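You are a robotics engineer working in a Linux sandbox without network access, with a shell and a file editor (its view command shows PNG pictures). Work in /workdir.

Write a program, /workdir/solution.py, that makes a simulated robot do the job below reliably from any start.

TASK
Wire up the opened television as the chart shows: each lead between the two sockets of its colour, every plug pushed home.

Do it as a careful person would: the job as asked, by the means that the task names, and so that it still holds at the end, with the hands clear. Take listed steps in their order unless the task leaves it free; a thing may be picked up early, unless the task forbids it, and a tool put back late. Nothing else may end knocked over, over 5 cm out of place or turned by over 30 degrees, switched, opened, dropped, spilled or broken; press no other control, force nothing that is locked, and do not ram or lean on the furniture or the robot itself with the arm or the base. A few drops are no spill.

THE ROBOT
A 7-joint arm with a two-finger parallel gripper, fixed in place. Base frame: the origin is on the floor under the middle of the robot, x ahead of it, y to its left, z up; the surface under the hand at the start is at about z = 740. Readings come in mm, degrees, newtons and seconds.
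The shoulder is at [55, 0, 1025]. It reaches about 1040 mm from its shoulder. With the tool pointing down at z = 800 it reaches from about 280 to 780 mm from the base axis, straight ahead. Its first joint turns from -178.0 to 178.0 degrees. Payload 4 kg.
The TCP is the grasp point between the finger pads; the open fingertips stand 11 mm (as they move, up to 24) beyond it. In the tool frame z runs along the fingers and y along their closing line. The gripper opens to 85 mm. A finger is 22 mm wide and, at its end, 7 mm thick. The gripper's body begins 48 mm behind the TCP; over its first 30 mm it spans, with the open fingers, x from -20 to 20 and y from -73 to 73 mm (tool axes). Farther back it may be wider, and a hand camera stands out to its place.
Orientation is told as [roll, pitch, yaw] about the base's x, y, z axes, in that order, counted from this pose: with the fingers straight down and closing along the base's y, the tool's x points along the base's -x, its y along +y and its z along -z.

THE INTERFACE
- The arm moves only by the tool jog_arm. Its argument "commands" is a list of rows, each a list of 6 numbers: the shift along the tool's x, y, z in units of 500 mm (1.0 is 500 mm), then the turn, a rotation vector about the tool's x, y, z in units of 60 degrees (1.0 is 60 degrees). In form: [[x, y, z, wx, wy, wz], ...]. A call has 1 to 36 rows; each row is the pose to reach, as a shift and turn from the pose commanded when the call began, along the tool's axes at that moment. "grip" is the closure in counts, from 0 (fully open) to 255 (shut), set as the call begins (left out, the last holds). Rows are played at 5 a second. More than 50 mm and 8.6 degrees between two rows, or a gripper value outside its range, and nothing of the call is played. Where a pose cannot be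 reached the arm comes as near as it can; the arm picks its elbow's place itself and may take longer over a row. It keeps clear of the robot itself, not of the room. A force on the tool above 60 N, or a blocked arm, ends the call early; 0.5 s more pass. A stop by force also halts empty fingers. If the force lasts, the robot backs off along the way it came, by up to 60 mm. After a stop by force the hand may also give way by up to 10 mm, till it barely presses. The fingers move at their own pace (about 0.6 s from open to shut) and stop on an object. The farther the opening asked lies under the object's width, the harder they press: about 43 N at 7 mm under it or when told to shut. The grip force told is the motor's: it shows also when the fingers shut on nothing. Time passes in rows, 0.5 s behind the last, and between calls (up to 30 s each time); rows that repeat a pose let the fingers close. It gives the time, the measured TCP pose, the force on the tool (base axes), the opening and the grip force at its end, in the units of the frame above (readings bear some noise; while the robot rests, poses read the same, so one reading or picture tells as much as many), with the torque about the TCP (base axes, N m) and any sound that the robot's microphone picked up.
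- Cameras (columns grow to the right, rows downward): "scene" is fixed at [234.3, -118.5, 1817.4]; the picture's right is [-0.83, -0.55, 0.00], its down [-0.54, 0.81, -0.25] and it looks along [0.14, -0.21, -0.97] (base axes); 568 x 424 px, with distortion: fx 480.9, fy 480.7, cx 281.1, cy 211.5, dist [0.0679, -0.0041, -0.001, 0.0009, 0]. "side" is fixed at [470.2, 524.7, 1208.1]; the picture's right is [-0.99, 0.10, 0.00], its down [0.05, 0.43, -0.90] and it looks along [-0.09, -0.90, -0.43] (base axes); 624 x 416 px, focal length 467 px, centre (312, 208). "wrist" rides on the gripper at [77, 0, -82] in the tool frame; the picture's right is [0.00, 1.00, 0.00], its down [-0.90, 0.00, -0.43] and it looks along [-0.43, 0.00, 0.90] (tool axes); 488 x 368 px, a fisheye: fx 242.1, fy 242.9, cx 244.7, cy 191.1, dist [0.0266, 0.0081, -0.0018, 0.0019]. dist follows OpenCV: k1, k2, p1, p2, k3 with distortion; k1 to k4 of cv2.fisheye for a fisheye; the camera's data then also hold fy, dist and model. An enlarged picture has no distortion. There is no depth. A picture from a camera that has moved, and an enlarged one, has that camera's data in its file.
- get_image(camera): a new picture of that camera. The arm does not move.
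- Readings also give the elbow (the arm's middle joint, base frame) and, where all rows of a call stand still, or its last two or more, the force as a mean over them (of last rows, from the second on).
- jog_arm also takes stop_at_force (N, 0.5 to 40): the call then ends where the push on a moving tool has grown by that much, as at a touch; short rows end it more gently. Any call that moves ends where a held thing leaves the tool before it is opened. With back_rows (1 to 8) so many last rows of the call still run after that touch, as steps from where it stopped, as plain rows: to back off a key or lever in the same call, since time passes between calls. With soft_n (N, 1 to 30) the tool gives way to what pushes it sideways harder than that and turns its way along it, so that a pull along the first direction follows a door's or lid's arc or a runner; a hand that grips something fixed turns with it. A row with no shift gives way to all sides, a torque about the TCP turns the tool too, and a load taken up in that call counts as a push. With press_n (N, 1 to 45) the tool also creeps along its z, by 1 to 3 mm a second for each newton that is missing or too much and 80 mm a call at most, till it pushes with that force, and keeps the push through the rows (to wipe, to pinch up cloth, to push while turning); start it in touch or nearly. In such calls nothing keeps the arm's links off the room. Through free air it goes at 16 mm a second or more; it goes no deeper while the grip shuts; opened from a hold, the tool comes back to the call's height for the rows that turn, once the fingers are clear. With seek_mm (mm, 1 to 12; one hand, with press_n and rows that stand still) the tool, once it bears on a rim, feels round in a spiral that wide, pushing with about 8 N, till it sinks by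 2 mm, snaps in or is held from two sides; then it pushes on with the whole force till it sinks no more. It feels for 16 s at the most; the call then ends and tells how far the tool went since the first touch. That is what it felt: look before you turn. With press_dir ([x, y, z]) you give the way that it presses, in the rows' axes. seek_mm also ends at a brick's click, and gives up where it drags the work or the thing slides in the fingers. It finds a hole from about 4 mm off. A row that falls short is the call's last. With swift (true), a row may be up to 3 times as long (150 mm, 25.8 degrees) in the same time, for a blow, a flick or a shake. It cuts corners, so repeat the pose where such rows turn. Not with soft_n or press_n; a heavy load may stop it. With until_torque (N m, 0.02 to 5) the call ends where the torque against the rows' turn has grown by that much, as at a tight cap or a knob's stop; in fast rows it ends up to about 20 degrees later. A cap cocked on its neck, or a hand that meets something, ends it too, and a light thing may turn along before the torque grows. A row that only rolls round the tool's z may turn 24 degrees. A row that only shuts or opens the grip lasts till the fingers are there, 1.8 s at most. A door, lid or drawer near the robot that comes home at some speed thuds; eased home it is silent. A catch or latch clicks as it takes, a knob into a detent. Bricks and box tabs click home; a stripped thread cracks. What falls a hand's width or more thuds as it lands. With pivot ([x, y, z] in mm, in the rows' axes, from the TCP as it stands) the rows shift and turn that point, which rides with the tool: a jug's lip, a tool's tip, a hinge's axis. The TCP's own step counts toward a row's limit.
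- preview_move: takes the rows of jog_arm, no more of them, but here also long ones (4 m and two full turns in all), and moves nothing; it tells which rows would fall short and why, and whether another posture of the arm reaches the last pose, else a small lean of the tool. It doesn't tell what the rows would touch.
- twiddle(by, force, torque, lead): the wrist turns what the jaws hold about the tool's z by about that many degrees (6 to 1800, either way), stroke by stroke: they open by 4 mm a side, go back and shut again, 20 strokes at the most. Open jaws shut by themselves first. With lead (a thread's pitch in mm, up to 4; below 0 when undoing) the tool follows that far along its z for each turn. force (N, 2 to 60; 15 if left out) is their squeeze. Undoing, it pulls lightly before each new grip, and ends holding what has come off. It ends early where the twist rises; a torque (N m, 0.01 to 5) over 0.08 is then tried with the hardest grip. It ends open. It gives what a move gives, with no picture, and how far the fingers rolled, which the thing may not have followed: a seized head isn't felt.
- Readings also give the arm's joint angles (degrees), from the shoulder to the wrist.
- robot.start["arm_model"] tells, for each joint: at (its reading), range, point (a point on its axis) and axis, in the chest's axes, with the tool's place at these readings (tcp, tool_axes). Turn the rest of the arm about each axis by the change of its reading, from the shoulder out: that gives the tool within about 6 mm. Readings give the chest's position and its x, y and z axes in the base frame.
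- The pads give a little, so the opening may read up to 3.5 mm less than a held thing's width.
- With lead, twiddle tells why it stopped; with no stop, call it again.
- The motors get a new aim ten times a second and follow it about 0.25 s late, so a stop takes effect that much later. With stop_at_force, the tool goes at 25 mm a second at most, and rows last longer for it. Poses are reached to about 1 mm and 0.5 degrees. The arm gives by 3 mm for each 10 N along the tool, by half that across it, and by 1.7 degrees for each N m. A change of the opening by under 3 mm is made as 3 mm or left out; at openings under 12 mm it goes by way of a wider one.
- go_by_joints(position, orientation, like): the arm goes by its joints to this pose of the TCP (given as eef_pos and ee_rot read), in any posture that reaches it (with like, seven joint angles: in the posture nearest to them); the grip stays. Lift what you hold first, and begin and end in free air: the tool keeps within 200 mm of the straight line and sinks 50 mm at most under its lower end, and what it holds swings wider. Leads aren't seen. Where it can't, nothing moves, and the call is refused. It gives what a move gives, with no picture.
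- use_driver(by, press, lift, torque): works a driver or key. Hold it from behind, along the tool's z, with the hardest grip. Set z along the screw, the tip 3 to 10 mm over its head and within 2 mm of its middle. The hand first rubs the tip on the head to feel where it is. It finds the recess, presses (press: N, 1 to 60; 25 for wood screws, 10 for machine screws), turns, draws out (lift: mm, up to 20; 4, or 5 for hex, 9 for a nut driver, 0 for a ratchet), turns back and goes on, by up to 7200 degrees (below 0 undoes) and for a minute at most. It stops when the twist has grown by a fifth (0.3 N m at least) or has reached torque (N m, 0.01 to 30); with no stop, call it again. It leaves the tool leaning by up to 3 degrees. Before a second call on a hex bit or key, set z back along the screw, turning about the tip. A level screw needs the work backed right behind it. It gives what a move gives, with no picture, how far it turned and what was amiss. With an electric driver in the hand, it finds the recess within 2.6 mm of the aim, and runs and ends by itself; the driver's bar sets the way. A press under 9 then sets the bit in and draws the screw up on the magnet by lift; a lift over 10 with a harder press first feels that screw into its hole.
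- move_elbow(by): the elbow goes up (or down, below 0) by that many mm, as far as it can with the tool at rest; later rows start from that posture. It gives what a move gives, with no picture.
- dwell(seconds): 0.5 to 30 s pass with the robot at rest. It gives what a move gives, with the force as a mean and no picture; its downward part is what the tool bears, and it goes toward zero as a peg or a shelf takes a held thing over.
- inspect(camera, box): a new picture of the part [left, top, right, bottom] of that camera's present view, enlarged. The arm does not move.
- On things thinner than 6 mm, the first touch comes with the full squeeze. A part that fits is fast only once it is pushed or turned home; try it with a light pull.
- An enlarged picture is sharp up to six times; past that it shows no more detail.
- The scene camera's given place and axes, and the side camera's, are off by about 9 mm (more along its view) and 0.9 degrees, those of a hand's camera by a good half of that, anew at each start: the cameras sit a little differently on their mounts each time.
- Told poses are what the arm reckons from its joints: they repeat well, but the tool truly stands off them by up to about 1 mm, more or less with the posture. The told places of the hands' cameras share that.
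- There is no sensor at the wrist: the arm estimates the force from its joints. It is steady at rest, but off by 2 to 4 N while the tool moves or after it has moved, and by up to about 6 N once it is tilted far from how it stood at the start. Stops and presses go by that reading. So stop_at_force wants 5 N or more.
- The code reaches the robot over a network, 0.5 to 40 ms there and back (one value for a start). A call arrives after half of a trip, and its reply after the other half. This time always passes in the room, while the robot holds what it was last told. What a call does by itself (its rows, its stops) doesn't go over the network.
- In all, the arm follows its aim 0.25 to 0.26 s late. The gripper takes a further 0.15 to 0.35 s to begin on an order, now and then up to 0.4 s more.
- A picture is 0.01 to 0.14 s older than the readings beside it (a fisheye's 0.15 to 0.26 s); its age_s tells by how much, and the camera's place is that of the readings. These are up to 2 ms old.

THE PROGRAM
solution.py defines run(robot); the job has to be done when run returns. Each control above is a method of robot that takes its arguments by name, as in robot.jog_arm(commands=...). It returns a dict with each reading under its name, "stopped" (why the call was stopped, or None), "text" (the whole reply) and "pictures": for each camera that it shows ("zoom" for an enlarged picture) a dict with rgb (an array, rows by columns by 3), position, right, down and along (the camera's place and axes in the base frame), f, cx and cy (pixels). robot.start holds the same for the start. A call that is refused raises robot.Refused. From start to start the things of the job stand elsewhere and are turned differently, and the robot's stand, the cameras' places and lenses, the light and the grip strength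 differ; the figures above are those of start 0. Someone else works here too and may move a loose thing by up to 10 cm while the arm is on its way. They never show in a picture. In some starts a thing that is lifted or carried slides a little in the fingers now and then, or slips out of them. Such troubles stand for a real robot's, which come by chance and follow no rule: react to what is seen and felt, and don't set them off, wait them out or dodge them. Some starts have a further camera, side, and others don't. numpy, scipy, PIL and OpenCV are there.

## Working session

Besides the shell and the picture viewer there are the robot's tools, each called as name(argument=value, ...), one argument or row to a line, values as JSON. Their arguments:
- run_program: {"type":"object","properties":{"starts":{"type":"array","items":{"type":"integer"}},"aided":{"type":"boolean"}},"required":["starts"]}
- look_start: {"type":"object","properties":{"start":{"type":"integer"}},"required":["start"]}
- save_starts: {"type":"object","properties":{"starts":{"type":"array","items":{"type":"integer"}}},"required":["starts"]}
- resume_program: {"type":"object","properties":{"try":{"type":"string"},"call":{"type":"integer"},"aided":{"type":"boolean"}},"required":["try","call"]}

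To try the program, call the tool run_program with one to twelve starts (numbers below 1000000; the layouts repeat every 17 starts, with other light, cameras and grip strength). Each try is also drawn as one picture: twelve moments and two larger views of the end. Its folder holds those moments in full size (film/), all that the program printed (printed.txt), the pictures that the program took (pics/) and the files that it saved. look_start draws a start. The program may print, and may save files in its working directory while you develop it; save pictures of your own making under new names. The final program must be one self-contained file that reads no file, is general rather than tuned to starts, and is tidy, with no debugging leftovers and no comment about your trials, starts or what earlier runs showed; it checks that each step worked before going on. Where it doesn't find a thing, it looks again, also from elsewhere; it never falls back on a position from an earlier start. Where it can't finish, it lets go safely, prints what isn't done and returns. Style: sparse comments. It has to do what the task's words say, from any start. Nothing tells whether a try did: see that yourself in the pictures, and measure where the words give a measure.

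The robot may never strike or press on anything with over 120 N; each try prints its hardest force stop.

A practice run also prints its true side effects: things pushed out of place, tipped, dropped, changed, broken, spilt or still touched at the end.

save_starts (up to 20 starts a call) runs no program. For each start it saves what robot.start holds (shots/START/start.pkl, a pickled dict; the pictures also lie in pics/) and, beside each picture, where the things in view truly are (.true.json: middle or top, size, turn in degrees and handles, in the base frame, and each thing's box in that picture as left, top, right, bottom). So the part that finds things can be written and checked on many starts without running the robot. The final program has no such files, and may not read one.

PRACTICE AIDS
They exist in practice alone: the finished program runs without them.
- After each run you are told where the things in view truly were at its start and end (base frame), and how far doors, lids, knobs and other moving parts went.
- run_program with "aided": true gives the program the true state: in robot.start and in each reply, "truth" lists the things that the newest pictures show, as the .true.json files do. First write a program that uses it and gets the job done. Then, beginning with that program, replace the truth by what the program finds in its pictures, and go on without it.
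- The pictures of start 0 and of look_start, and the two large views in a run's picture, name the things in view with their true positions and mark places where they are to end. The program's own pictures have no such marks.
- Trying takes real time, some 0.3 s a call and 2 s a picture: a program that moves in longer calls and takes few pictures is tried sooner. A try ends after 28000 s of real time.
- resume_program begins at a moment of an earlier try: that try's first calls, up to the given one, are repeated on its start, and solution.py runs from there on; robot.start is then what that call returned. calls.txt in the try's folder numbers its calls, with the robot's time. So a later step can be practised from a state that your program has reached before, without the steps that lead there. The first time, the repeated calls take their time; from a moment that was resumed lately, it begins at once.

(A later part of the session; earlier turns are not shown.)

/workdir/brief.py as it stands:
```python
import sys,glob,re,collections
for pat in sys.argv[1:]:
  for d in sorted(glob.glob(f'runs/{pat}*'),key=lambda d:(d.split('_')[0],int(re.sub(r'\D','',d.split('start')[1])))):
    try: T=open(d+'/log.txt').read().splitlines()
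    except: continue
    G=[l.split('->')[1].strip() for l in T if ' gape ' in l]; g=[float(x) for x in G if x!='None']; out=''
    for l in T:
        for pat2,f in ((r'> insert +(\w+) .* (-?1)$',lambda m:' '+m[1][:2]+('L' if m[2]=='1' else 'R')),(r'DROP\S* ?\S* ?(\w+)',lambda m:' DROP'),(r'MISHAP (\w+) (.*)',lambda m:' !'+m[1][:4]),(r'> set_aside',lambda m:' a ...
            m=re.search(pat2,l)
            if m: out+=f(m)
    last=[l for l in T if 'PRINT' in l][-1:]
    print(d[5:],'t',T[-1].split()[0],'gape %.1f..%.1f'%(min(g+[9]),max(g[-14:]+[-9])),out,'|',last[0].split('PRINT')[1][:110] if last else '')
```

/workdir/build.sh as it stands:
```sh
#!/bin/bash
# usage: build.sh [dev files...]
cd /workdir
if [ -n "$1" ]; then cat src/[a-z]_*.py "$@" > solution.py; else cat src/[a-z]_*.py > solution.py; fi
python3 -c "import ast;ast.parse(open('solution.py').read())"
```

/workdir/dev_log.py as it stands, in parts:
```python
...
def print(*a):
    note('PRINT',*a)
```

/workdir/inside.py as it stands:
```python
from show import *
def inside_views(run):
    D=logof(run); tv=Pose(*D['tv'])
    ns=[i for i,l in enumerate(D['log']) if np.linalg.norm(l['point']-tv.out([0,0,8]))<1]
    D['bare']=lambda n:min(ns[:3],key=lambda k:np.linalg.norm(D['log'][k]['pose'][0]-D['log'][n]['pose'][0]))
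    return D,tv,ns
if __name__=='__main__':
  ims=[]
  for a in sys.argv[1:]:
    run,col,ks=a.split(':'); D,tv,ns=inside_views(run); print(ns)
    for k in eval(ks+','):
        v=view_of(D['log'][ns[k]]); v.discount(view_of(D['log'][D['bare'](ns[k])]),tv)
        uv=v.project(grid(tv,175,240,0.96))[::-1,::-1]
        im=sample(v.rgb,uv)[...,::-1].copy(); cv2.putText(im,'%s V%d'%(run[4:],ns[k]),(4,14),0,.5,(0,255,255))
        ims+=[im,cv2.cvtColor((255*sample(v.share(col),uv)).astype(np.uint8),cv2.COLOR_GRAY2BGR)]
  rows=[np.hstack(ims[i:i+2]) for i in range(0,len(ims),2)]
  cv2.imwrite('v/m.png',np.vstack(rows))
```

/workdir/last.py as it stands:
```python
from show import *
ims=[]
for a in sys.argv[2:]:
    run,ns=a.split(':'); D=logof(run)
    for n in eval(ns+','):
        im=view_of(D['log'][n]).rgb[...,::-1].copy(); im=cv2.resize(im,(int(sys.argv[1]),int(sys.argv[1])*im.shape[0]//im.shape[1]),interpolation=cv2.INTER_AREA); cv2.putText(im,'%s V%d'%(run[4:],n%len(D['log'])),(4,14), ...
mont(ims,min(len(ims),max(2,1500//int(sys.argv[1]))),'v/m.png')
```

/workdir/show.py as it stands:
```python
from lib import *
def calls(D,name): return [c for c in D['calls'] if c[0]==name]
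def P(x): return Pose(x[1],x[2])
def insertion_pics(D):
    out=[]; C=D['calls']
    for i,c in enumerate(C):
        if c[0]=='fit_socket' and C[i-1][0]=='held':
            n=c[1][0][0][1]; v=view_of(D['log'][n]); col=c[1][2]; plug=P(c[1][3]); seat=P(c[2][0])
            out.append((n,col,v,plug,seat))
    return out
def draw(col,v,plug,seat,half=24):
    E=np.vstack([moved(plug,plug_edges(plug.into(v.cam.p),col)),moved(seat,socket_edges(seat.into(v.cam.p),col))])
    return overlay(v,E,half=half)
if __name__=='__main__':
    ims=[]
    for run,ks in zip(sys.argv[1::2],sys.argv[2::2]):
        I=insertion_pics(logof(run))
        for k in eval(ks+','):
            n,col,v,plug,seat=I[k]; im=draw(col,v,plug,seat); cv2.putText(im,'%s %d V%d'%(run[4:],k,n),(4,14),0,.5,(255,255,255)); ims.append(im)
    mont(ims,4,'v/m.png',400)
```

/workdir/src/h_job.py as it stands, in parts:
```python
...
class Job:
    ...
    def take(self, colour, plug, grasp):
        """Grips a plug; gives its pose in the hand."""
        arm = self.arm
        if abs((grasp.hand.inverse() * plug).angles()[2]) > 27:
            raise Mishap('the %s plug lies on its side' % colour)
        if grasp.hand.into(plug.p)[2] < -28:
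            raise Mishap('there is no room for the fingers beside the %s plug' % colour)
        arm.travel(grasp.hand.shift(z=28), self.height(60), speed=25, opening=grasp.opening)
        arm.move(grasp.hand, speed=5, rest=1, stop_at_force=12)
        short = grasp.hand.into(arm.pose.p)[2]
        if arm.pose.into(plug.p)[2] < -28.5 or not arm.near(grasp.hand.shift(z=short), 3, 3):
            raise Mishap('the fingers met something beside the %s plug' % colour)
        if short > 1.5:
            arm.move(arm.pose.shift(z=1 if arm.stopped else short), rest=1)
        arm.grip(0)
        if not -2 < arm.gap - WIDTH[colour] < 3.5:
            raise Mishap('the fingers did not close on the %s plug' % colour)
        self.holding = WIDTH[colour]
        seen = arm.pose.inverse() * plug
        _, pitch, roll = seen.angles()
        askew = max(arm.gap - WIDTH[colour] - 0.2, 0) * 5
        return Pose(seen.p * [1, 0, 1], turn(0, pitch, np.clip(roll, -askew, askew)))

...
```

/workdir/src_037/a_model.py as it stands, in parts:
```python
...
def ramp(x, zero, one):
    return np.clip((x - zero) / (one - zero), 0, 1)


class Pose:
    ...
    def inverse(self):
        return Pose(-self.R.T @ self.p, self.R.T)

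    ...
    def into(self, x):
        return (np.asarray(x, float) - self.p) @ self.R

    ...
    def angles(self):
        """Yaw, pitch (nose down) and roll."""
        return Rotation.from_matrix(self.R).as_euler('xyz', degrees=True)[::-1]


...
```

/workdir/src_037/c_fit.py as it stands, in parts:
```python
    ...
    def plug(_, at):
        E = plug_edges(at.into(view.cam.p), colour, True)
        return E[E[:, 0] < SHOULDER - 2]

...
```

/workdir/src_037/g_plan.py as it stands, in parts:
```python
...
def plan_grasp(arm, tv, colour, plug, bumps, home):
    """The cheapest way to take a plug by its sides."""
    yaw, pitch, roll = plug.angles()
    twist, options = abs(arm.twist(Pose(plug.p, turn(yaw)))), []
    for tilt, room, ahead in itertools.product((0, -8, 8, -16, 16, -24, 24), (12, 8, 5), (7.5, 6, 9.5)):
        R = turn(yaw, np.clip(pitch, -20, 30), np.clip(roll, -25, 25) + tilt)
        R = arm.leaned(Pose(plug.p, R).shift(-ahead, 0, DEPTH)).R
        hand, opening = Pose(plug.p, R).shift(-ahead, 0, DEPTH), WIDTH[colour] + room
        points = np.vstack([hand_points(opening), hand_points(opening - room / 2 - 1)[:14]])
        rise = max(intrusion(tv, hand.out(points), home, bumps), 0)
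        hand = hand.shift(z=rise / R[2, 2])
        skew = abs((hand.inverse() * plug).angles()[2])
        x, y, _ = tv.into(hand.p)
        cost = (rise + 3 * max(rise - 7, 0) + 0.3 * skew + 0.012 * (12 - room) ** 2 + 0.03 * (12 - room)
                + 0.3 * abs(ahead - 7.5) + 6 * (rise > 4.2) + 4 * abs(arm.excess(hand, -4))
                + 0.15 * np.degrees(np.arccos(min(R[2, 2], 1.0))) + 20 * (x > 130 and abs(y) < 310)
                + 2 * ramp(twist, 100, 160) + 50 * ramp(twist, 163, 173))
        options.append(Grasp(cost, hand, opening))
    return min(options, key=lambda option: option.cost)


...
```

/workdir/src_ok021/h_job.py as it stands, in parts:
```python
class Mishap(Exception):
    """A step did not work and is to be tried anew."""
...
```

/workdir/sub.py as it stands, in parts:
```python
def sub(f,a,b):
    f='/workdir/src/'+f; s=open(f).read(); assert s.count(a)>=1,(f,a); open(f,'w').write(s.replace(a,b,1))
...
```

```bash
cd /workdir && for s in 20416 20436; do echo == $s; grep -A14 MISHAP runs/037_start$s/log.txt | grep -E 'survey ->|> take|take ->'| cut -c1-200; done; grep -c . runs/037_start20416/log.txt; grep -hE '  pinch ->|MISHAP pinch' runs/02[4-9]*/log.txt runs/03[0-26-9]*/log.txt | awk '{ if ($3=="pinch") {z=$0; sub(/.*gap/,"",z); split(z,a," "); k=(a[4]+0<775)?"ok table":"ok inside"} else k="miss"; n[k]++} END{for(k in n) print k,n[k]}'
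```

```text
== 20416
  301 #205    survey -> [] 
  304 #207    survey -> [L(white cov0.0 cl0.75 [[774.0, -369.0]]), L(red cov0.0 cl1.83 [[680.0, -299.0], [507.0, -165.0]])] 
  315 #214 > take  red P(682.13 -301.00 746.08|-38.1 -0.9 1.1) G(47.1 P(675.74 -296.49 766.34|-38.1 -0.9 1.1) o32)
  320 #217    take -> P(7.79 -0.00 -20.12|-0.0 -0.2 -0.2) F[ 1.4 -0.9  0.1] gap 20.5 P(675.60 -296.30 766.10|-38.5 -0.7 1.3) j3 -37
== 20436
  552 #379    survey -> [] 
  556 #381    survey -> [L(blue cov0.0 cl1.80 [[260.0, -636.0], [123.0, -466.0]])] 
  566 #388 > take  blue P(262.49 -636.01 745.58|-50.3 -2.3 2.6) G(24.4 P(256.42 -630.21 766.20|-50.3 -2.3 2.6) o32)
  572 #391    take -> P(7.83 -0.00 -20.70|0.0 0.2 0.1) F[0.6 1.2 0.6] gap 20.4 P(256.20 -629.90 765.90|-50.0 -2.5 2.5) j3 15
361
miss 20
ok inside 36
ok table 3
```

```bash
cd /workdir && python3 - <<'E'
from sub import *
sub('g_plan.py',"50 * ramp(twist, 163, 173))","18 * ramp(twist, 160, 178))")
sub('h_job.py',"""        arm = self.arm
        if abs((grasp.hand.inverse() * plug).angles()[2]) > 27:
            raise Mishap('the %s plug lies on its side' % colour)
        if grasp.hand.into(plug.p)[2] < -28:
""","""        arm, skew = self.arm, abs((grasp.hand.inverse() * plug).angles()[2])
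        if skew > 27:
            raise Mishap('the %s plug lies on its side' % colour)
        if grasp.hand.into(plug.p)[2] - skew / 4 < -28.5:
""")
E
./build.sh dev_log.py dev3.py; awk 'length>120' src/*.py; python3 -c "
print([ (n,n%17) for n in (30609,30627,30645,30663,30681,30699,30717,30735,30753,30770,30788,30806)])"
```

```text
[(30609, 9), (30627, 10), (30645, 11), (30663, 12), (30681, 13), (30699, 14), (30717, 15), (30735, 16), (30753, 0), (30770, 0), (30788, 1), (30806, 2)]
```

run_program(
  starts=[30609,30627,30645,30663,30681,30699,30717,30735,30753,30788,30806,30824],
)

```text
start 30609: the program ran to its end; ended at 686 s after 476 calls; force stops 0; side effects: none; picture: runs/038_start30609/film.png
truly, at the start (base frame, mm): red lead middle [666.0, -181.0, 743.0]; red plug middle [590.0, -100.0, 746.0], turned 43.0 degrees; red plug middle [742.0, -261.0, 746.0], turned -136.0 degrees; green lead middle [795.0, -130.0, 743.0]; green plug middle [708.0, -62.0, 746.0], turned 49.0 degrees; green plug middle [886.0, -191.0, 746.0], turned -122.0 degrees; orange lead middle [748.0, -145.0, 743.0]; orange plug middle [675.0, -63.0, 746.0], turned 34.0 degrees; orange plug middle [836.0, -211.0, 746.0], turned -120.0 degrees; purple lead middle [887.0, -83.0, 743.0]; purple plug middle [786.0, -40.0, 746.0], turned 67.0 degrees; purple plug middle [989.0, -128.0, 746.0], turned -113.0 degrees; yellow lead middle [366.0, -641.0, 743.0]; yellow plug middle [285.0, -567.0, 746.0], turned 47.0 degrees; yellow plug middle [447.0, -716.0, 746.0], turned -133.0 degrees; blue lead middle [214.0, -571.0, 743.0]
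truly, at the end (base frame, mm): red lead middle [517.0, -386.0, 778.0]; red plug middle [486.0, -470.0, 784.0], turned 135.0 degrees; red plug middle [584.0, -318.0, 785.0], turned -46.0 degrees; green lead middle [434.0, -294.0, 777.0]; green plug middle [504.0, -237.0, 784.0], turned -45.0 degrees; green plug middle [352.0, -336.0, 784.0], turned 135.0 degrees; orange lead middle [580.0, -424.0, 778.0]; orange plug middle [513.0, -497.0, 785.0], turned 135.0 degrees; orange plug middle [611.0, -345.0, 784.0], turned -45.0 degrees; purple lead middle [460.0, -319.0, 777.0]; purple plug middle [531.0, -264.0, 784.0], turned -45.0 degrees; purple plug middle [379.0, -362.0, 784.0], turned 135.0 degrees; yellow lead middle [488.0, -352.0, 778.0]; yellow plug middle [558.0, -291.0, 785.0], turned -44.0 degrees; yellow plug middle [433.0, -416.0, 785.0], turned 136.0 degrees; blue lead middle [548.0, -406.0, 777.0]

start 30627: the program ran to its end; ended at 653 s after 459 calls; force stops 0; side effects: none; picture: runs/038_start30627/film.png
truly, at the start (base frame, mm): red lead middle [651.0, -177.0, 743.0]; red plug middle [564.0, -110.0, 746.0], turned 52.0 degrees; red plug middle [738.0, -246.0, 746.0], turned -128.0 degrees; green lead middle [616.0, -94.0, 743.0]; green plug middle [547.0, -8.0, 746.0], turned 39.0 degrees; green plug middle [685.0, -180.0, 746.0], turned -141.0 degrees; orange lead middle [662.0, -60.0, 743.0]; orange plug middle [597.0, 30.0, 746.0], turned 35.0 degrees; orange plug middle [725.0, -150.0, 746.0], turned -145.0 degrees; purple lead middle [736.0, 6.0, 743.0]; purple plug middle [703.0, 112.0, 746.0], turned 17.0 degrees; purple plug middle [768.0, -100.0, 746.0], turned -163.0 degrees; yellow lead middle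 [186.0, -532.0, 743.0]; yellow plug middle [97.0, -465.0, 746.0], turned 53.0 degrees; yellow plug middle [273.0, -599.0, 746.0], turned -127.0 degrees; blue lead middle [260.0, -552.0, 743.0]
truly, at the end (base frame, mm): red lead middle [412.0, -350.0, 778.0]; red plug middle [381.0, -434.0, 785.0], turned 136.0 degrees; red plug middle [479.0, -282.0, 784.0], turned -45.0 degrees; green lead middle [325.0, -256.0, 777.0]; green plug middle [398.0, -202.0, 785.0], turned -44.0 degrees; green plug middle [246.0, -300.0, 784.0], turned 136.0 degrees; orange lead middle [438.0, -378.0, 778.0]; orange plug middle [407.0, -461.0, 785.0], turned 136.0 degrees; orange plug middle [505.0, -309.0, 785.0], turned -46.0 degrees; purple lead middle [359.0, -291.0, 778.0]; purple plug middle [425.0, -229.0, 785.0], turned -44.0 degrees; purple plug middle [273.0, -327.0, 785.0], turned 135.0 degrees; yellow lead middle [380.0, -317.0, 778.0]; yellow plug middle [452.0, -256.0, 785.0], turned -44.0 degrees; yellow plug middle [327.0, -381.0, 785.0], turned 135.0 degrees; blue lead middle [443.0, -371.0, 779.0]

start 30645: the program ran to its end; ended at 1449 s after 903 calls; force stops 0; side effects: none; picture: runs/038_start30645/film.png
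truly, at the start (base frame, mm): red lead middle [600.0, -376.0, 745.0]; red plug middle [543.0, -281.0, 747.0], turned 31.0 degrees; red plug middle [657.0, -470.0, 746.0], turned -148.0 degrees; green lead middle [522.0, -313.0, 745.0]; green plug middle [452.0, -229.0, 746.0], turned 42.0 degrees; green plug middle [586.0, -403.0, 755.0], turned -147.0 degrees; orange lead middle [579.0, -333.0, 744.0]; orange plug middle [481.0, -283.0, 747.0], turned 63.0 degrees; orange plug middle [677.0, -385.0, 746.0], turned -118.0 degrees; purple lead middle [691.0, -161.0, 743.0]; purple plug middle [589.0, -116.0, 746.0], turned 66.0 degrees; purple plug middle [791.0, -206.0, 746.0], turned -114.0 degrees; yellow lead middle [153.0, -691.0, 743.0]; yellow plug middle [68.0, -619.0, 746.0], turned 50.0 degrees; yellow plug middle [236.0, -762.0, 746.0], turned -130.0 degrees; blue lead middle [141.0, -814.0, 744.0]
truly, at the end (base frame, mm): red lead middle [461.0, -513.0, 786.0]; red plug middle [484.0, -439.0, 787.0], turned 143.0 degrees; red plug middle [498.0, -577.0, 753.0], turned 24.0 degrees; green lead middle [287.0, -430.0, 777.0]; green plug middle [363.0, -379.0, 784.0], turned -44.0 degrees; green plug middle [211.0, -477.0, 784.0], turned 135.0 degrees; orange lead middle [412.0, -555.0, 799.0]; orange plug middle [470.0, -486.0, 784.0], turned 136.0 degrees; orange plug middle [372.0, -638.0, 785.0], turned -44.0 degrees; purple lead middle [319.0, -462.0, 777.0]; purple plug middle [389.0, -406.0, 785.0], turned -44.0 degrees; purple plug middle [237.0, -504.0, 785.0], turned 136.0 degrees; yellow lead middle [370.0, -507.0, 776.0]; yellow plug middle [416.0, -433.0, 784.0], turned -45.0 degrees; yellow plug middle [291.0, -558.0, 784.0], turned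 135.0 degrees; blue lead middle [406.0, -539.0, 796.0]

start 30663: the program ran to its end; ended at 640 s after 446 calls; force stops 0; side effects: none; picture: runs/038_start30663/film.png
truly, at the start (base frame, mm): red lead middle [513.0, -120.0, 743.0]; red plug middle [446.0, -32.0, 746.0], turned 37.0 degrees; red plug middle [579.0, -209.0, 746.0], turned -143.0 degrees; green lead middle [660.0, -147.0, 743.0]; green plug middle [563.0, -95.0, 746.0], turned 62.0 degrees; green plug middle [758.0, -200.0, 746.0], turned -118.0 degrees; orange lead middle [599.0, -79.0, 743.0]; orange plug middle [504.0, -22.0, 746.0], turned 59.0 degrees; orange plug middle [693.0, -137.0, 746.0], turned -121.0 degrees; purple lead middle [625.0, -2.0, 743.0]; purple plug middle [521.0, 36.0, 746.0], turned 70.0 degrees; purple plug middle [729.0, -40.0, 746.0], turned -110.0 degrees; yellow lead middle [111.0, -528.0, 743.0]; yellow plug middle [26.0, -458.0, 746.0], turned 47.0 degrees; yellow plug middle [202.0, -590.0, 746.0], turned -121.0 degrees; blue lead middle [190.0, -629.0, 743.0]
truly, at the end (base frame, mm): red lead middle [376.0, -386.0, 778.0]; red plug middle [345.0, -470.0, 785.0], turned 135.0 degrees; red plug middle [443.0, -318.0, 785.0], turned -45.0 degrees; green lead middle [289.0, -290.0, 777.0]; green plug middle [363.0, -237.0, 784.0], turned -45.0 degrees; green plug middle [210.0, -336.0, 785.0], turned 135.0 degrees; orange lead middle [402.0, -413.0, 778.0]; orange plug middle [372.0, -497.0, 785.0], turned 136.0 degrees; orange plug middle [470.0, -345.0, 785.0], turned -46.0 degrees; purple lead middle [323.0, -326.0, 777.0]; purple plug middle [389.0, -264.0, 784.0], turned -45.0 degrees; purple plug middle [237.0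, -362.0, 785.0], turned 135.0 degrees; yellow lead middle [345.0, -353.0, 778.0]; yellow plug middle [416.0, -291.0, 785.0], turned -44.0 degrees; yellow plug middle [291.0, -416.0, 785.0], turned 135.0 degrees; blue lead middle [408.0, -408.0, 778.0]

start 30681: the program ran to its end; ended at 630 s after 442 calls; force stops 0; side effects: none; picture: runs/038_start30681/film.png
truly, at the start (base frame, mm): red lead middle [604.0, -101.0, 744.0]; red plug middle [524.0, -25.0, 750.0], turned 52.0 degrees; red plug middle [671.0, -188.0, 746.0], turned -146.0 degrees; green lead middle [558.0, -55.0, 745.0]; green plug middle [468.0, 9.0, 746.0], turned 50.0 degrees; green plug middle [655.0, -106.0, 747.0], turned -111.0 degrees; orange lead middle [714.0, -89.0, 743.0]; orange plug middle [623.0, -25.0, 746.0], turned 55.0 degrees; orange plug middle [804.0, -152.0, 746.0], turned -125.0 degrees; purple lead middle [651.0, 49.0, 743.0]; purple plug middle [543.0, 70.0, 746.0], turned 78.0 degrees; purple plug middle [759.0, 26.0, 746.0], turned -102.0 degrees; yellow lead middle [258.0, -556.0, 743.0]; yellow plug middle [172.0, -487.0, 746.0], turned 49.0 degrees; yellow plug middle [343.0, -626.0, 746.0], turned -132.0 degrees; blue lead middle [206.0, -551.0, 743.0]
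truly, at the end (base frame, mm): red lead middle [376.0, -315.0, 777.0]; red plug middle [345.0, -399.0, 785.0], turned 136.0 degrees; red plug middle [443.0, -247.0, 785.0], turned -46.0 degrees; green lead middle [296.0, -230.0, 777.0]; green plug middle [363.0, -167.0, 785.0], turned -44.0 degrees; green plug middle [210.0, -265.0, 785.0], turned 135.0 degrees; orange lead middle [439.0, -353.0, 778.0]; orange plug middle [372.0, -426.0, 785.0], turned 135.0 degrees; orange plug middle [470.0, -274.0, 785.0], turned -44.0 degrees; purple lead middle [323.0, -254.0, 777.0]; purple plug middle [389.0, -194.0, 785.0], turned -44.0 degrees; purple plug middle [238.0, -292.0, 785.0], turned 135.0 degrees; yellow lead middle [345.0, -281.0, 778.0]; yellow plug middle [416.0, -220.0, 785.0], turned -44.0 degrees; yellow plug middle [291.0, -345.0, 785.0], turned 135.0 degrees; blue lead middle [407.0, -335.0, 777.0]

start 30699: the program ran to its end; ended at 688 s after 475 calls; force stops 0; side effects: none; picture: runs/038_start30699/film.png
truly, at the start (base frame, mm): red lead middle [448.0, 283.0, 746.0]; red plug middle [340.0, 304.0, 747.0], turned 77.0 degrees; red plug middle [558.0, 269.0, 747.0], turned -94.0 degrees; green lead middle [391.0, 299.0, 743.0]; green plug middle [290.0, 256.0, 746.0], turned 112.0 degrees; green plug middle [493.0, 343.0, 746.0], turned -66.0 degrees; orange lead middle [485.0, 302.0, 743.0]; orange plug middle [382.0, 261.0, 746.0], turned 107.0 degrees; orange plug middle [582.0, 355.0, 746.0], turned -58.0 degrees; purple lead middle [561.0, 471.0, 743.0]; purple plug middle [451.0, 456.0, 746.0], turned 98.0 degrees; purple plug middle [670.0, 485.0, 746.0], turned -82.0 degrees; yellow lead middle [492.0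, -293.0, 743.0]; yellow plug middle [393.0, -243.0, 746.0], turned 63.0 degrees; yellow plug middle [590.0, -344.0, 746.0], turned -117.0 degrees; blue lead middle [393.0, -368.0, 743.0]
truly, at the end (base frame, mm): red lead middle [525.0, 7.0, 778.0]; red plug middle [488.0, 88.0, 785.0], turned 0.0 degrees; red plug middle [526.0, -88.0, 785.0], turned 179.0 degrees; green lead middle [362.0, -1.0, 777.0]; green plug middle [374.0, 88.0, 785.0], turned 0.0 degrees; green plug middle [336.0, -88.0, 785.0], turned -180.0 degrees; orange lead middle [562.0, 10.0, 778.0]; orange plug middle [564.0, -88.0, 784.0], turned 180.0 degrees; orange plug middle [526.0, 88.0, 785.0], turned 0.0 degrees; purple lead middle [401.0, -1.0, 777.0]; purple plug middle [412.0, 88.0, 784.0], turned 1.0 degrees; purple plug middle [374.0, -88.0, 785.0], turned -179.0 degrees; yellow lead middle [470.0, 3.0, 778.0]; yellow plug middle [450.0, 88.0, 785.0], turned 1.0 degrees; yellow plug middle [450.0, -88.0, 784.0], turned 180.0 degrees; blue lead middle [528.0, 0.0, 779.0]

start 30717: the program ran to its end; ended at 636 s after 443 calls; force stops 0; side effects: none; picture: runs/038_start30717/film.png
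truly, at the start (base frame, mm): red lead middle [472.0, 309.0, 744.0]; red plug middle [374.0, 360.0, 747.0], turned 58.0 degrees; red plug middle [573.0, 264.0, 746.0], turned -113.0 degrees; green lead middle [460.0, 366.0, 743.0]; green plug middle [361.0, 417.0, 746.0], turned 63.0 degrees; green plug middle [558.0, 315.0, 746.0], turned -117.0 degrees; orange lead middle [370.0, 342.0, 744.0]; orange plug middle [259.0, 334.0, 746.0], turned 93.0 degrees; orange plug middle [480.0, 346.0, 750.0], turned -89.0 degrees; purple lead middle [343.0, 437.0, 743.0]; purple plug middle [233.0, 423.0, 746.0], turned 97.0 degrees; purple plug middle [452.0, 450.0, 746.0], turned -83.0 degrees; yellow lead middle [368.0, -252.0, 743.0]; yellow plug middle [258.0, -251.0, 746.0], turned 89.0 degrees; yellow plug middle [479.0, -254.0, 746.0], turned -91.0 degrees; blue lead middle [370.0, -338.0, 743.0]
truly, at the end (base frame, mm): red lead middle [439.0, -7.0, 778.0]; red plug middle [476.0, -88.0, 785.0], turned -179.0 degrees; red plug middle [438.0, 88.0, 785.0], turned 0.0 degrees; green lead middle [310.0, -1.0, 777.0]; green plug middle [324.0, 88.0, 784.0], turned 1.0 degrees; green plug middle [286.0, -88.0, 784.0], turned -180.0 degrees; orange lead middle [511.0, 10.0, 778.0]; orange plug middle [514.0, -88.0, 785.0], turned 179.0 degrees; orange plug middle [476.0, 88.0, 785.0], turned 0.0 degrees; purple lead middle [359.0, -2.0, 777.0]; purple plug middle [362.0, 88.0, 784.0], turned 1.0 degrees; purple plug middle [324.0, -88.0, 785.0], turned 180.0 degrees; yellow lead middle [393.0, -5.0, 778.0]; yellow plug middle [400.0, 88.0, 785.0], turned 1.0 degrees; yellow plug middle [400.0, -88.0, 785.0], turned -180.0 degrees; blue lead middle [475.0, 1.0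, 777.0]

start 30735: the program ran to its end; ended at 692 s after 476 calls; force stops 0; side effects: none; picture: runs/038_start30735/film.png
truly, at the start (base frame, mm): red lead middle [594.0, -232.0, 743.0]; red plug middle [506.0, -165.0, 746.0], turned 52.0 degrees; red plug middle [681.0, -300.0, 746.0], turned -128.0 degrees; green lead middle [684.0, -189.0, 743.0]; green plug middle [582.0, -147.0, 746.0], turned 67.0 degrees; green plug middle [785.0, -232.0, 746.0], turned -113.0 degrees; orange lead middle [621.0, -75.0, 743.0]; orange plug middle [526.0, -19.0, 746.0], turned 59.0 degrees; orange plug middle [716.0, -132.0, 746.0], turned -121.0 degrees; purple lead middle [750.0, -64.0, 743.0]; purple plug middle [661.0, 1.0, 746.0], turned 53.0 degrees; purple plug middle [838.0, -130.0, 746.0], turned -127.0 degrees; yellow lead middle [172.0, -527.0, 743.0]; yellow plug middle [90.0, -453.0, 746.0], turned 48.0 degrees; yellow plug middle [253.0, -602.0, 746.0], turned -132.0 degrees; blue lead middle [157.0, -630.0, 743.0]
truly, at the end (base frame, mm): red lead middle [412.0, -421.0, 778.0]; red plug middle [380.0, -505.0, 785.0], turned 136.0 degrees; red plug middle [478.0, -353.0, 785.0], turned -46.0 degrees; green lead middle [324.0, -326.0, 778.0]; green plug middle [398.0, -272.0, 784.0], turned -44.0 degrees; green plug middle [246.0, -371.0, 785.0], turned 136.0 degrees; orange lead middle [475.0, -461.0, 778.0]; orange plug middle [407.0, -532.0, 784.0], turned 135.0 degrees; orange plug middle [505.0, -380.0, 785.0], turned -45.0 degrees; purple lead middle [359.0, -361.0, 777.0]; purple plug middle [425.0, -299.0, 784.0], turned -45.0 degrees; purple plug middle [273.0, -398.0, 784.0], turned 135.0 degrees; yellow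 lead middle [379.0, -387.0, 777.0]; yellow plug middle [452.0, -326.0, 784.0], turned -45.0 degrees; yellow plug middle [327.0, -451.0, 784.0], turned 135.0 degrees; blue lead middle [443.0, -442.0, 777.0]

start 30753: the program ran to its end; ended at 636 s after 445 calls; force stops 0; side effects: none; picture: runs/038_start30753/film.png
truly, at the start (base frame, mm): red lead middle [491.0, -131.0, 743.0]; red plug middle [418.0, -49.0, 746.0], turned 41.0 degrees; red plug middle [564.0, -215.0, 746.0], turned -139.0 degrees; green lead middle [648.0, -139.0, 743.0]; green plug middle [542.0, -110.0, 747.0], turned 76.0 degrees; green plug middle [753.0, -172.0, 746.0], turned -108.0 degrees; orange lead middle [567.0, -121.0, 743.0]; orange plug middle [489.0, -43.0, 746.0], turned 47.0 degrees; orange plug middle [643.0, -202.0, 746.0], turned -136.0 degrees; purple lead middle [615.0, -12.0, 743.0]; purple plug middle [526.0, 54.0, 746.0], turned 53.0 degrees; purple plug middle [702.0, -80.0, 746.0], turned -127.0 degrees; yellow lead middle [135.0, -487.0, 743.0]; yellow plug middle [58.0, -407.0, 746.0], turned 44.0 degrees; yellow plug middle [211.0, -568.0, 746.0], turned -136.0 degrees; blue lead middle [225.0, -567.0, 744.0]
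truly, at the end (base frame, mm): red lead middle [376.0, -386.0, 778.0]; red plug middle [345.0, -470.0, 784.0], turned 135.0 degrees; red plug middle [443.0, -318.0, 785.0], turned -45.0 degrees; green lead middle [296.0, -301.0, 777.0]; green plug middle [363.0, -237.0, 785.0], turned -44.0 degrees; green plug middle [210.0, -335.0, 785.0], turned 135.0 degrees; orange lead middle [403.0, -413.0, 778.0]; orange plug middle [372.0, -497.0, 785.0], turned 136.0 degrees; orange plug middle [470.0, -345.0, 785.0], turned -45.0 degrees; purple lead middle [323.0, -325.0, 777.0]; purple plug middle [389.0, -264.0, 784.0], turned -44.0 degrees; purple plug middle [238.0, -362.0, 785.0], turned 135.0 degrees; yellow lead middle [342.0, -350.0, 778.0]; yellow plug middle [291.0, -416.0, 785.0], turned 135.0 degrees; yellow plug middle [416.0, -291.0, 785.0], turned -44.0 degrees; blue lead middle [408.0, -408.0, 778.0]

start 30788: the program ran to its end; ended at 642 s after 450 calls; force stops 0; side effects: none; picture: runs/038_start30788/film.png
truly, at the start (base frame, mm): red lead middle [388.0, 223.0, 743.0]; red plug middle [277.0, 226.0, 746.0], turned 88.0 degrees; red plug middle [498.0, 219.0, 746.0], turned -92.0 degrees; green lead middle [424.0, 297.0, 743.0]; green plug middle [313.0, 293.0, 746.0], turned 92.0 degrees; green plug middle [534.0, 302.0, 746.0], turned -88.0 degrees; orange lead middle [479.0, 373.0, 743.0]; orange plug middle [376.0, 414.0, 746.0], turned 68.0 degrees; orange plug middle [581.0, 332.0, 746.0], turned -112.0 degrees; purple lead middle [409.0, 374.0, 744.0]; purple plug middle [299.0, 363.0, 746.0], turned 96.0 degrees; purple plug middle [519.0, 385.0, 747.0], turned -84.0 degrees; yellow lead middle [393.0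, -349.0, 743.0]; yellow plug middle [282.0, -341.0, 746.0], turned 85.0 degrees; yellow plug middle [503.0, -361.0, 746.0], turned -99.0 degrees; blue lead middle [500.0, -408.0, 744.0]
truly, at the end (base frame, mm): red lead middle [475.0, -41.0, 778.0]; red plug middle [476.0, -138.0, 784.0], turned 180.0 degrees; red plug middle [438.0, 38.0, 784.0], turned 0.0 degrees; green lead middle [309.0, -51.0, 777.0]; green plug middle [324.0, 38.0, 784.0], turned 1.0 degrees; green plug middle [286.0, -138.0, 785.0], turned -180.0 degrees; orange lead middle [513.0, -42.0, 778.0]; orange plug middle [476.0, 38.0, 785.0], turned 0.0 degrees; orange plug middle [514.0, -138.0, 785.0], turned 179.0 degrees; purple lead middle [360.0, -52.0, 777.0]; purple plug middle [362.0, 38.0, 784.0], turned 1.0 degrees; purple plug middle [324.0, -138.0, 784.0], turned 180.0 degrees; yellow lead middle [420.0, -47.0, 778.0]; yellow plug middle [400.0, 38.0, 785.0], turned 0.0 degrees; yellow plug middle [400.0, -138.0, 785.0], turned 180.0 degrees; blue lead middle [477.0, -50.0, 779.0]

start 30806: the program ran to its end; ended at 659 s after 460 calls; force stops 0; side effects: none; picture: runs/038_start30806/film.png
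truly, at the start (base frame, mm): red lead middle [500.0, -65.0, 743.0]; red plug middle [452.0, 34.0, 746.0], turned 31.0 degrees; red plug middle [531.0, -171.0, 747.0], turned -168.0 degrees; green lead middle [488.0, -62.0, 745.0]; green plug middle [388.0, -14.0, 746.0], turned 64.0 degrees; green plug middle [588.0, -110.0, 747.0], turned -116.0 degrees; orange lead middle [548.0, -159.0, 746.0]; orange plug middle [465.0, -87.0, 747.0], turned 52.0 degrees; orange plug middle [625.0, -238.0, 746.0], turned -139.0 degrees; purple lead middle [679.0, -55.0, 743.0]; purple plug middle [617.0, 37.0, 746.0], turned 34.0 degrees; purple plug middle [741.0, -146.0, 746.0], turned -146.0 degrees; yellow lead middle [81.0, -528.0, 743.0]; yellow plug middle [57.0, -420.0, 746.0], turned 12.0 degrees; yellow plug middle [103.0, -636.0, 746.0], turned -168.0 degrees; blue lead middle [191.0, -550.0, 743.0]
truly, at the end (base frame, mm): red lead middle [377.0, -364.0, 779.0]; red plug middle [310.0, -435.0, 784.0], turned 135.0 degrees; red plug middle [408.0, -283.0, 785.0], turned -45.0 degrees; green lead middle [253.0, -255.0, 777.0]; green plug middle [327.0, -202.0, 784.0], turned -44.0 degrees; green plug middle [175.0, -300.0, 784.0], turned 135.0 degrees; orange lead middle [367.0, -378.0, 777.0]; orange plug middle [336.0, -461.0, 785.0], turned 136.0 degrees; orange plug middle [434.0, -309.0, 784.0], turned -46.0 degrees; purple lead middle [288.0, -291.0, 777.0]; purple plug middle [354.0, -229.0, 784.0], turned -44.0 degrees; purple plug middle [202.0, -327.0, 785.0], turned 135.0 degrees; yellow lead middle [335.0, -331.0, 778.0]; yellow plug middle [381.0, -256.0, 785.0], turned -45.0 degrees; yellow plug middle [256.0, -381.0, 785.0], turned 135.0 degrees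; blue lead middle [374.0, -375.0, 779.0]

start 30824: the program ran to its end; ended at 641 s after 448 calls; force stops 0; side effects: none; picture: runs/038_start30824/film.png
truly, at the start (base frame, mm): red lead middle [362.0, 283.0, 744.0]; red plug middle [252.0, 288.0, 746.0], turned 86.0 degrees; red plug middle [473.0, 279.0, 747.0], turned -91.0 degrees; green lead middle [428.0, 281.0, 743.0]; green plug middle [325.0, 322.0, 746.0], turned 68.0 degrees; green plug middle [530.0, 239.0, 746.0], turned -111.0 degrees; orange lead middle [364.0, 366.0, 744.0]; orange plug middle [257.0, 339.0, 746.0], turned 104.0 degrees; orange plug middle [471.0, 392.0, 747.0], turned -76.0 degrees; purple lead middle [433.0, 384.0, 743.0]; purple plug middle [333.0, 432.0, 746.0], turned 65.0 degrees; purple plug middle [532.0, 337.0, 746.0], turned -115.0 degrees; yellow lead middle [399.0, -284.0, 743.0]; yellow plug middle [289.0, -289.0, 746.0], turned 93.0 degrees; yellow plug middle [510.0, -279.0, 746.0], turned -87.0 degrees; blue lead middle [511.0, -293.0, 743.0]
truly, at the end (base frame, mm): red lead middle [439.0, -7.0, 777.0]; red plug middle [476.0, -88.0, 784.0], turned -180.0 degrees; red plug middle [438.0, 88.0, 785.0], turned -1.0 degrees; green lead middle [308.0, -1.0, 777.0]; green plug middle [324.0, 88.0, 784.0], turned 1.0 degrees; green plug middle [286.0, -88.0, 785.0], turned -179.0 degrees; orange lead middle [512.0, 10.0, 777.0]; orange plug middle [514.0, -88.0, 784.0], turned 180.0 degrees; orange plug middle [476.0, 88.0, 785.0], turned 0.0 degrees; purple lead middle [354.0, -1.0, 777.0]; purple plug middle [362.0, 88.0, 785.0], turned 1.0 degrees; purple plug middle [324.0, -88.0, 784.0], turned -180.0 degrees; yellow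 lead middle [394.0, -4.0, 778.0]; yellow plug middle [400.0, 88.0, 785.0], turned 1.0 degrees; yellow plug middle [400.0, -88.0, 784.0], turned -180.0 degrees; blue lead middle [475.0, 1.0, 777.0]
```

```bash
cd /workdir && ./build.sh && cp -r src src_038 && python3 brief.py 038
```

```text
038_start30609 t 684 gape -0.6..0.5  puL puR aside orR orL grL grR aside reR reL blL blR yeL yeR whL whR |  All 14 plugs are home.
038_start30627 t 652 gape -0.6..0.6  reR reL orR orL grL grR puL puR yeL yeR whL whR aside blL blR |  All 14 plugs are home.
038_start30645 t 1448 gape -0.5..3.6  puL puR reR reL !take grL grR STOP(stopped in row 2: the ) !lift STOP(stopped in row 2: the ) !lift STOP(stopped in row 2: the ) !lift orR orL !meas yeL yeR blL blR whL whR !secu !meas !secu !take !take P82 !take P154 !take !pinc !begi !pinc stop !pinc !pinc !pinc !meas !meas !pinc stop !take !pinc !secu !meas !secu orR !meas P113 !meas !take !pinc !pinc orL |  Not done, no plug is home in these sockets: left red, right red
038_start30663 t 639 gape -0.5..0.3  reR reL orR orL puL puR grL grR blL blR yeL yeR whL whR |  All 14 plugs are home.
038_start30681 t 629 gape -0.2..0.4  orR orL puL puR reR reL grL grR blL blR yeL yeR whL whR |  All 14 plugs are home.
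038_start30699 t 687 gape -0.5..0.2  puL puR reR reL orR orL grL grR whL whR blL blR aside yeL yeR |  All 14 plugs are home.
038_start30717 t 634 gape -0.7..0.3  puL puR reR reL orR orL grL grR blL blR whL whR yeL yeR |  All 14 plugs are home.
038_start30735 t 690 gape -0.6..0.6  puL puR orR orL grL grR !take reR !inse reR reL blL blR yeL yeR whL whR |  All 14 plugs are home.
038_start30753 t 635 gape -0.6..0.3  reR reL puL puR grL grR orR orL whL whR blL blR yeL yeR |  All 14 plugs are home.
038_start30788 t 641 gape 0.1..0.4  reR reL puL puR grL grR orR orL !meas yeL yeR whL whR blL blR |  All 14 plugs are home.
038_start30806 t 658 gape -0.5..0.3  orR orL puL puR grL grR reR reL whL whR yeL yeR !take blL blR |  All 14 plugs are home.
038_start30824 t 640 gape -0.6..0.4  reR reL grL grR orR orL puL puR blL blR yeL yeR whL whR |  All 14 plugs are home.
```

```bash
cd /workdir && grep -E 'STOPPED|MISHAP|> take |measure ->|  take ->|  pinch ->|> lift' runs/038_start30645/log.txt | awk '$1>190 && $1<400' | sed -E 's/; the commanded pose is now the measured one//' | cut -c1-175 | head -30; python3 - <<'E'
from inside import *
D,tv,ns=inside_views('038_start30645'); print(ns); print([i for i,l in enumerate(D['log']) if l['tag']=='survey' and i not in ns])
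E
```

```text
  220 #147    measure -> P(481.30 -282.53 745.43|151.8 1.1 -0.9) 
  220 #147 > take  orange P(481.30 -282.53 745.43|151.8 1.1 -0.9) G(28.6 P(490.93 -279.36 772.83|151.8 1.1 15.1) o21)
  220 #147 MISHAP take there is no room for the fingers beside the orange plug gap 27.2
  237 #159    measure -> P(451.66 -228.72 745.62|132.1 -0.3 -0.1) 
  237 #159 > take  green P(451.66 -228.72 745.62|132.1 -0.3 -0.1) G(0.4 P(456.72 -234.39 764.58|132.1 -0.3 -0.1) o21)
  243 #162    take -> P(8.29 -0.00 -19.32|0.0 -0.0 0.0) F[-0.6 -0.8  1.4] gap 12.8 P(456.80 -235.40 764.90|132.4 -0.3 0.1) j3 -4
  243 #163 > lift  green P(8.45 0.11 -19.19|-0.0 2.6 0.0) [ 584.94 -403.61  745.88]
  279 #185    measure -> P(211.53 -538.50 792.49|-134.4 7.0 1.2) 
  279 #185 > take  green P(211.53 -538.50 792.49|-134.4 7.0 1.2) G(1.7 P(214.85 -534.57 812.26|-134.4 7.0 1.2) o25)
  284 #188    take -> P(7.91 0.00 -19.22|0.0 -0.0 0.0) F[ 0.1 -0.5  1.7] gap 13.1 P(214.40 -533.60 812.50|-134.2 7.0 1.2) j3 -32
  313 #210    measure -> P(380.66 -580.42 775.82|-83.1 3.7 -1.1) 
  313 #210 > take  orange P(380.66 -580.42 775.82|-83.1 3.7 -1.1) G(2.9 P(380.29 -574.19 795.66|-83.1 3.7 -1.1) o28)
  318 #213    take -> P(6.24 0.00 -20.44|0.0 0.0 0.0) F[-4.3 -1.   3.1] gap 16.0 P(377.10 -575.90 796.70|-83.3 3.7 -1.3) j3 -35
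  318 #214 > lift  orange P(6.80 0.34 -20.00|0.0 -0.2 -0.0) [ 361.74 -357.94  783.38]
  320 #215 STOPPED stopped in row 2: the held thing left the tool P(377.80 -574.90 802.40|-83.3 4.0 -1.3) gap 15.7 F [-1.9 -0.9  0.2]
  320 #215 MISHAP lift the orange lead was lost or caught on the way gap 15.7
  338 #226    measure -> P(381.73 -580.77 776.09|-84.0 4.8 -1.0) 
  338 #226 > take  orange P(381.73 -580.77 776.09|-84.0 4.8 -1.0) G(2.8 P(381.45 -574.89 795.79|-84.0 4.8 -1.0) o28)
  343 #229    take -> P(6.36 0.00 -19.77|0.0 -0.1 0.0) F[-3.8 -1.2  5. ] gap 16.0 P(377.90 -576.50 796.40|-84.1 4.9 -1.2) j3 -34
  343 #230 > lift  orange P(6.71 0.29 -19.49|0.0 -0.5 -0.0) [ 361.74 -357.94  783.38]
  345 #231 STOPPED stopped in row 2: the held thing left the tool P(378.10 -575.30 802.50|-84.1 5.1 -1.2) gap 16.3 F [-0.5 -1.9 -1.3]
  345 #231 MISHAP lift the orange lead was lost or caught on the way gap 16.3
  362 #242    measure -> P(381.90 -580.67 775.42|-84.5 4.6 0.5) 
  362 #242 > take  orange P(381.90 -580.67 775.42|-84.5 4.6 0.5) G(3.2 P(381.17 -574.82 795.57|-84.5 4.6 0.5) o28)
  368 #245    take -> P(6.00 0.00 -21.00|0.0 0.1 0.0) F[-2.8 -0.9  5.4] gap 16.0 P(377.80 -576.70 796.80|-84.7 4.5 0.3) j3 -35
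  368 #246 > lift  orange P(6.55 0.24 -20.56|0.0 -0.4 -0.0) [ 410.81 -361.66  783.38]
  369 #247 STOPPED stopped in row 2: the held thing left the tool P(378.20 -575.40 802.80|-84.7 4.8 0.3) gap 16.8 F [-1.5  0.3 -1.1]
  369 #247 MISHAP lift the orange lead was lost or caught on the way gap 16.8
  388 #258    measure -> P(382.54 -580.39 776.22|-85.2 5.1 -1.3) 
  388 #258 > take  orange P(382.54 -580.39 776.22|-85.2 5.1 -1.3) G(2.8 P(382.48 -574.61 795.94|-85.2 5.1 -1.3) o28)
[9, 10, 11, 12, 28, 44, 49, 65, 70, 75, 80, 98, 104, 120, 136, 162, 166, 170, 171, 175, 176, 180, 181, 186, 187, 188, 189, 190, 194, 198, 199, 204, 205, 210, 214, 225, 237, 242, 247, 249, 251]
[13, 29, 45, 50, 99, 100, 105, 121, 137, 200, 201, 202, 203, 206, 207, 208, 209]
```

```bash
cd /workdir && python3 last.py 480 038_start30645:50,65,98,162,189,-1; grep -E 'STOPPED|MISHAP|> take |> pinch|measure ->|plan_pinch|  pinch ->|> bring|> lift' runs/038_start30645/log.txt | awk '$1>730 && $1<1010' | sed -E 's/; the commanded pose is now the measured one//' | cut -c1-165 | head -30
```

```text
  731 #481    measure -> P(180.51 -509.37 791.89|-136.2 4.9 -1.0) 
  731 #481 > take  white P(180.51 -509.37 791.89|-136.2 4.9 -1.0) G(1.4 P(184.95 -505.54 811.46|-136.2 4.9 -1.0) o25)
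  737 #485 > bring  white P(6.10 0.42 -19.86|-0.0 2.0 -0.0) -1 36 P(275.39 -520.59 808.77|-134.7 0.0 0.0)
  762 #510 MISHAP secure the red plug is not home gap 19.5
  769 #518 MISHAP measure the red plug is not where it was seen gap 31.7
  778 #521 MISHAP secure the red plug is not home gap 31.7
  793 #531    measure -> P(520.30 -574.46 748.84|21.6 6.9 19.1) 
  793 #531 > take  red P(520.30 -574.46 748.84|21.6 6.9 19.1) G(55.2 P(517.11 -573.07 778.42|21.6 6.9 -4.9) o25)
  793 #531 MISHAP take there is no room for the fingers beside the red plug gap 31.7
  811 #541    measure -> P(325.77 -655.34 783.54|-142.2 -1.3 1.7) 
  811 #541 > take  red P(325.77 -655.34 783.54|-142.2 -1.3 1.7) G(52.1 P(335.55 -650.41 818.19|-142.3 -2.1 -3.4) o32)
  811 #541 MISHAP take there is no room for the fingers beside the red plug gap 32.0
  820 #545 > pinch  L(red cov1.0 cl1.55 [[520.0, -574.0], [328.0, -655.0]]) P(328.19 -654.71 783.38|-138.0 0.0 0.0)
  820 #545    plan_pinch -> G(17.3 P(389.65 -615.68 794.58|-142.7 0.0 0.0) o19) 
  830 #549    pinch -> P(82.33 0.00 -22.00|0.0 0.0 0.0) F[ 2.3 -1.8  1.3] gap 3.2 P(390.30 -616.40 794.60|-142.4 0.2 0.4) j3 -23
  830 #549 > lift  red P(82.33 0.00 -22.00|0.0 0.0 0.0) [ 519.86 -574.03  750.88]
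  859 #565    measure -> P(367.48 -602.00 779.96|-139.4 3.7 84.8) 
  859 #565 > take  red P(367.48 -602.00 779.96|-139.4 3.7 84.8) G(24.3 P(370.30 -595.66 799.17|-139.4 3.7 9.0) o32)
  859 #565 MISHAP take the red plug lies on its side gap 31.7
  868 #569 > pinch  L(red cov0.0 cl1.22 [[370.0, -602.0], [434.0, -638.0]]) P(370.44 -602.43 783.38|-131.0 0.0 0.0)
  868 #569    plan_pinch -> G(-1.7 P(413.34 -571.83 794.58|91.3 0.0 0.0) o19) 
  878 #573    pinch -> P(154.33 0.00 -22.00|0.0 0.0 0.0) F[-2.1  0.7  7. ] gap 3.2 P(411.50 -573.30 798.10|91.5 0.2 0.1) j3 -1
  878 #573 > lift  red P(154.33 0.00 -22.00|0.0 0.0 0.0) [ 433.7  -637.58  763.53]
  913 #590    measure -> P(468.35 -424.97 788.32|84.4 11.4 -71.7) 
  913 #590 > take  red P(468.35 -424.97 788.32|84.4 11.4 -71.7) G(49.8 P(467.50 -428.40 818.96|84.4 11.4 -1.0) o25)
  913 #590 MISHAP take the red plug lies on its side gap 32.0
  921 #594 > pinch  L(red cov0.0 cl1.07 [[470.0, -424.0]]) P(470.48 -423.91 783.38|81.0 0.0 0.0)
  921 #594    plan_pinch -> G(-3.7 P(455.89 -488.80 814.48|67.8 0.0 0.0) o19) 
  930 #598 MISHAP pinch the fingers did not close on the red cord gap 0.0
  945 #608    measure -> P(550.96 -475.09 783.07|10.7 27.8 1.9) 
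```

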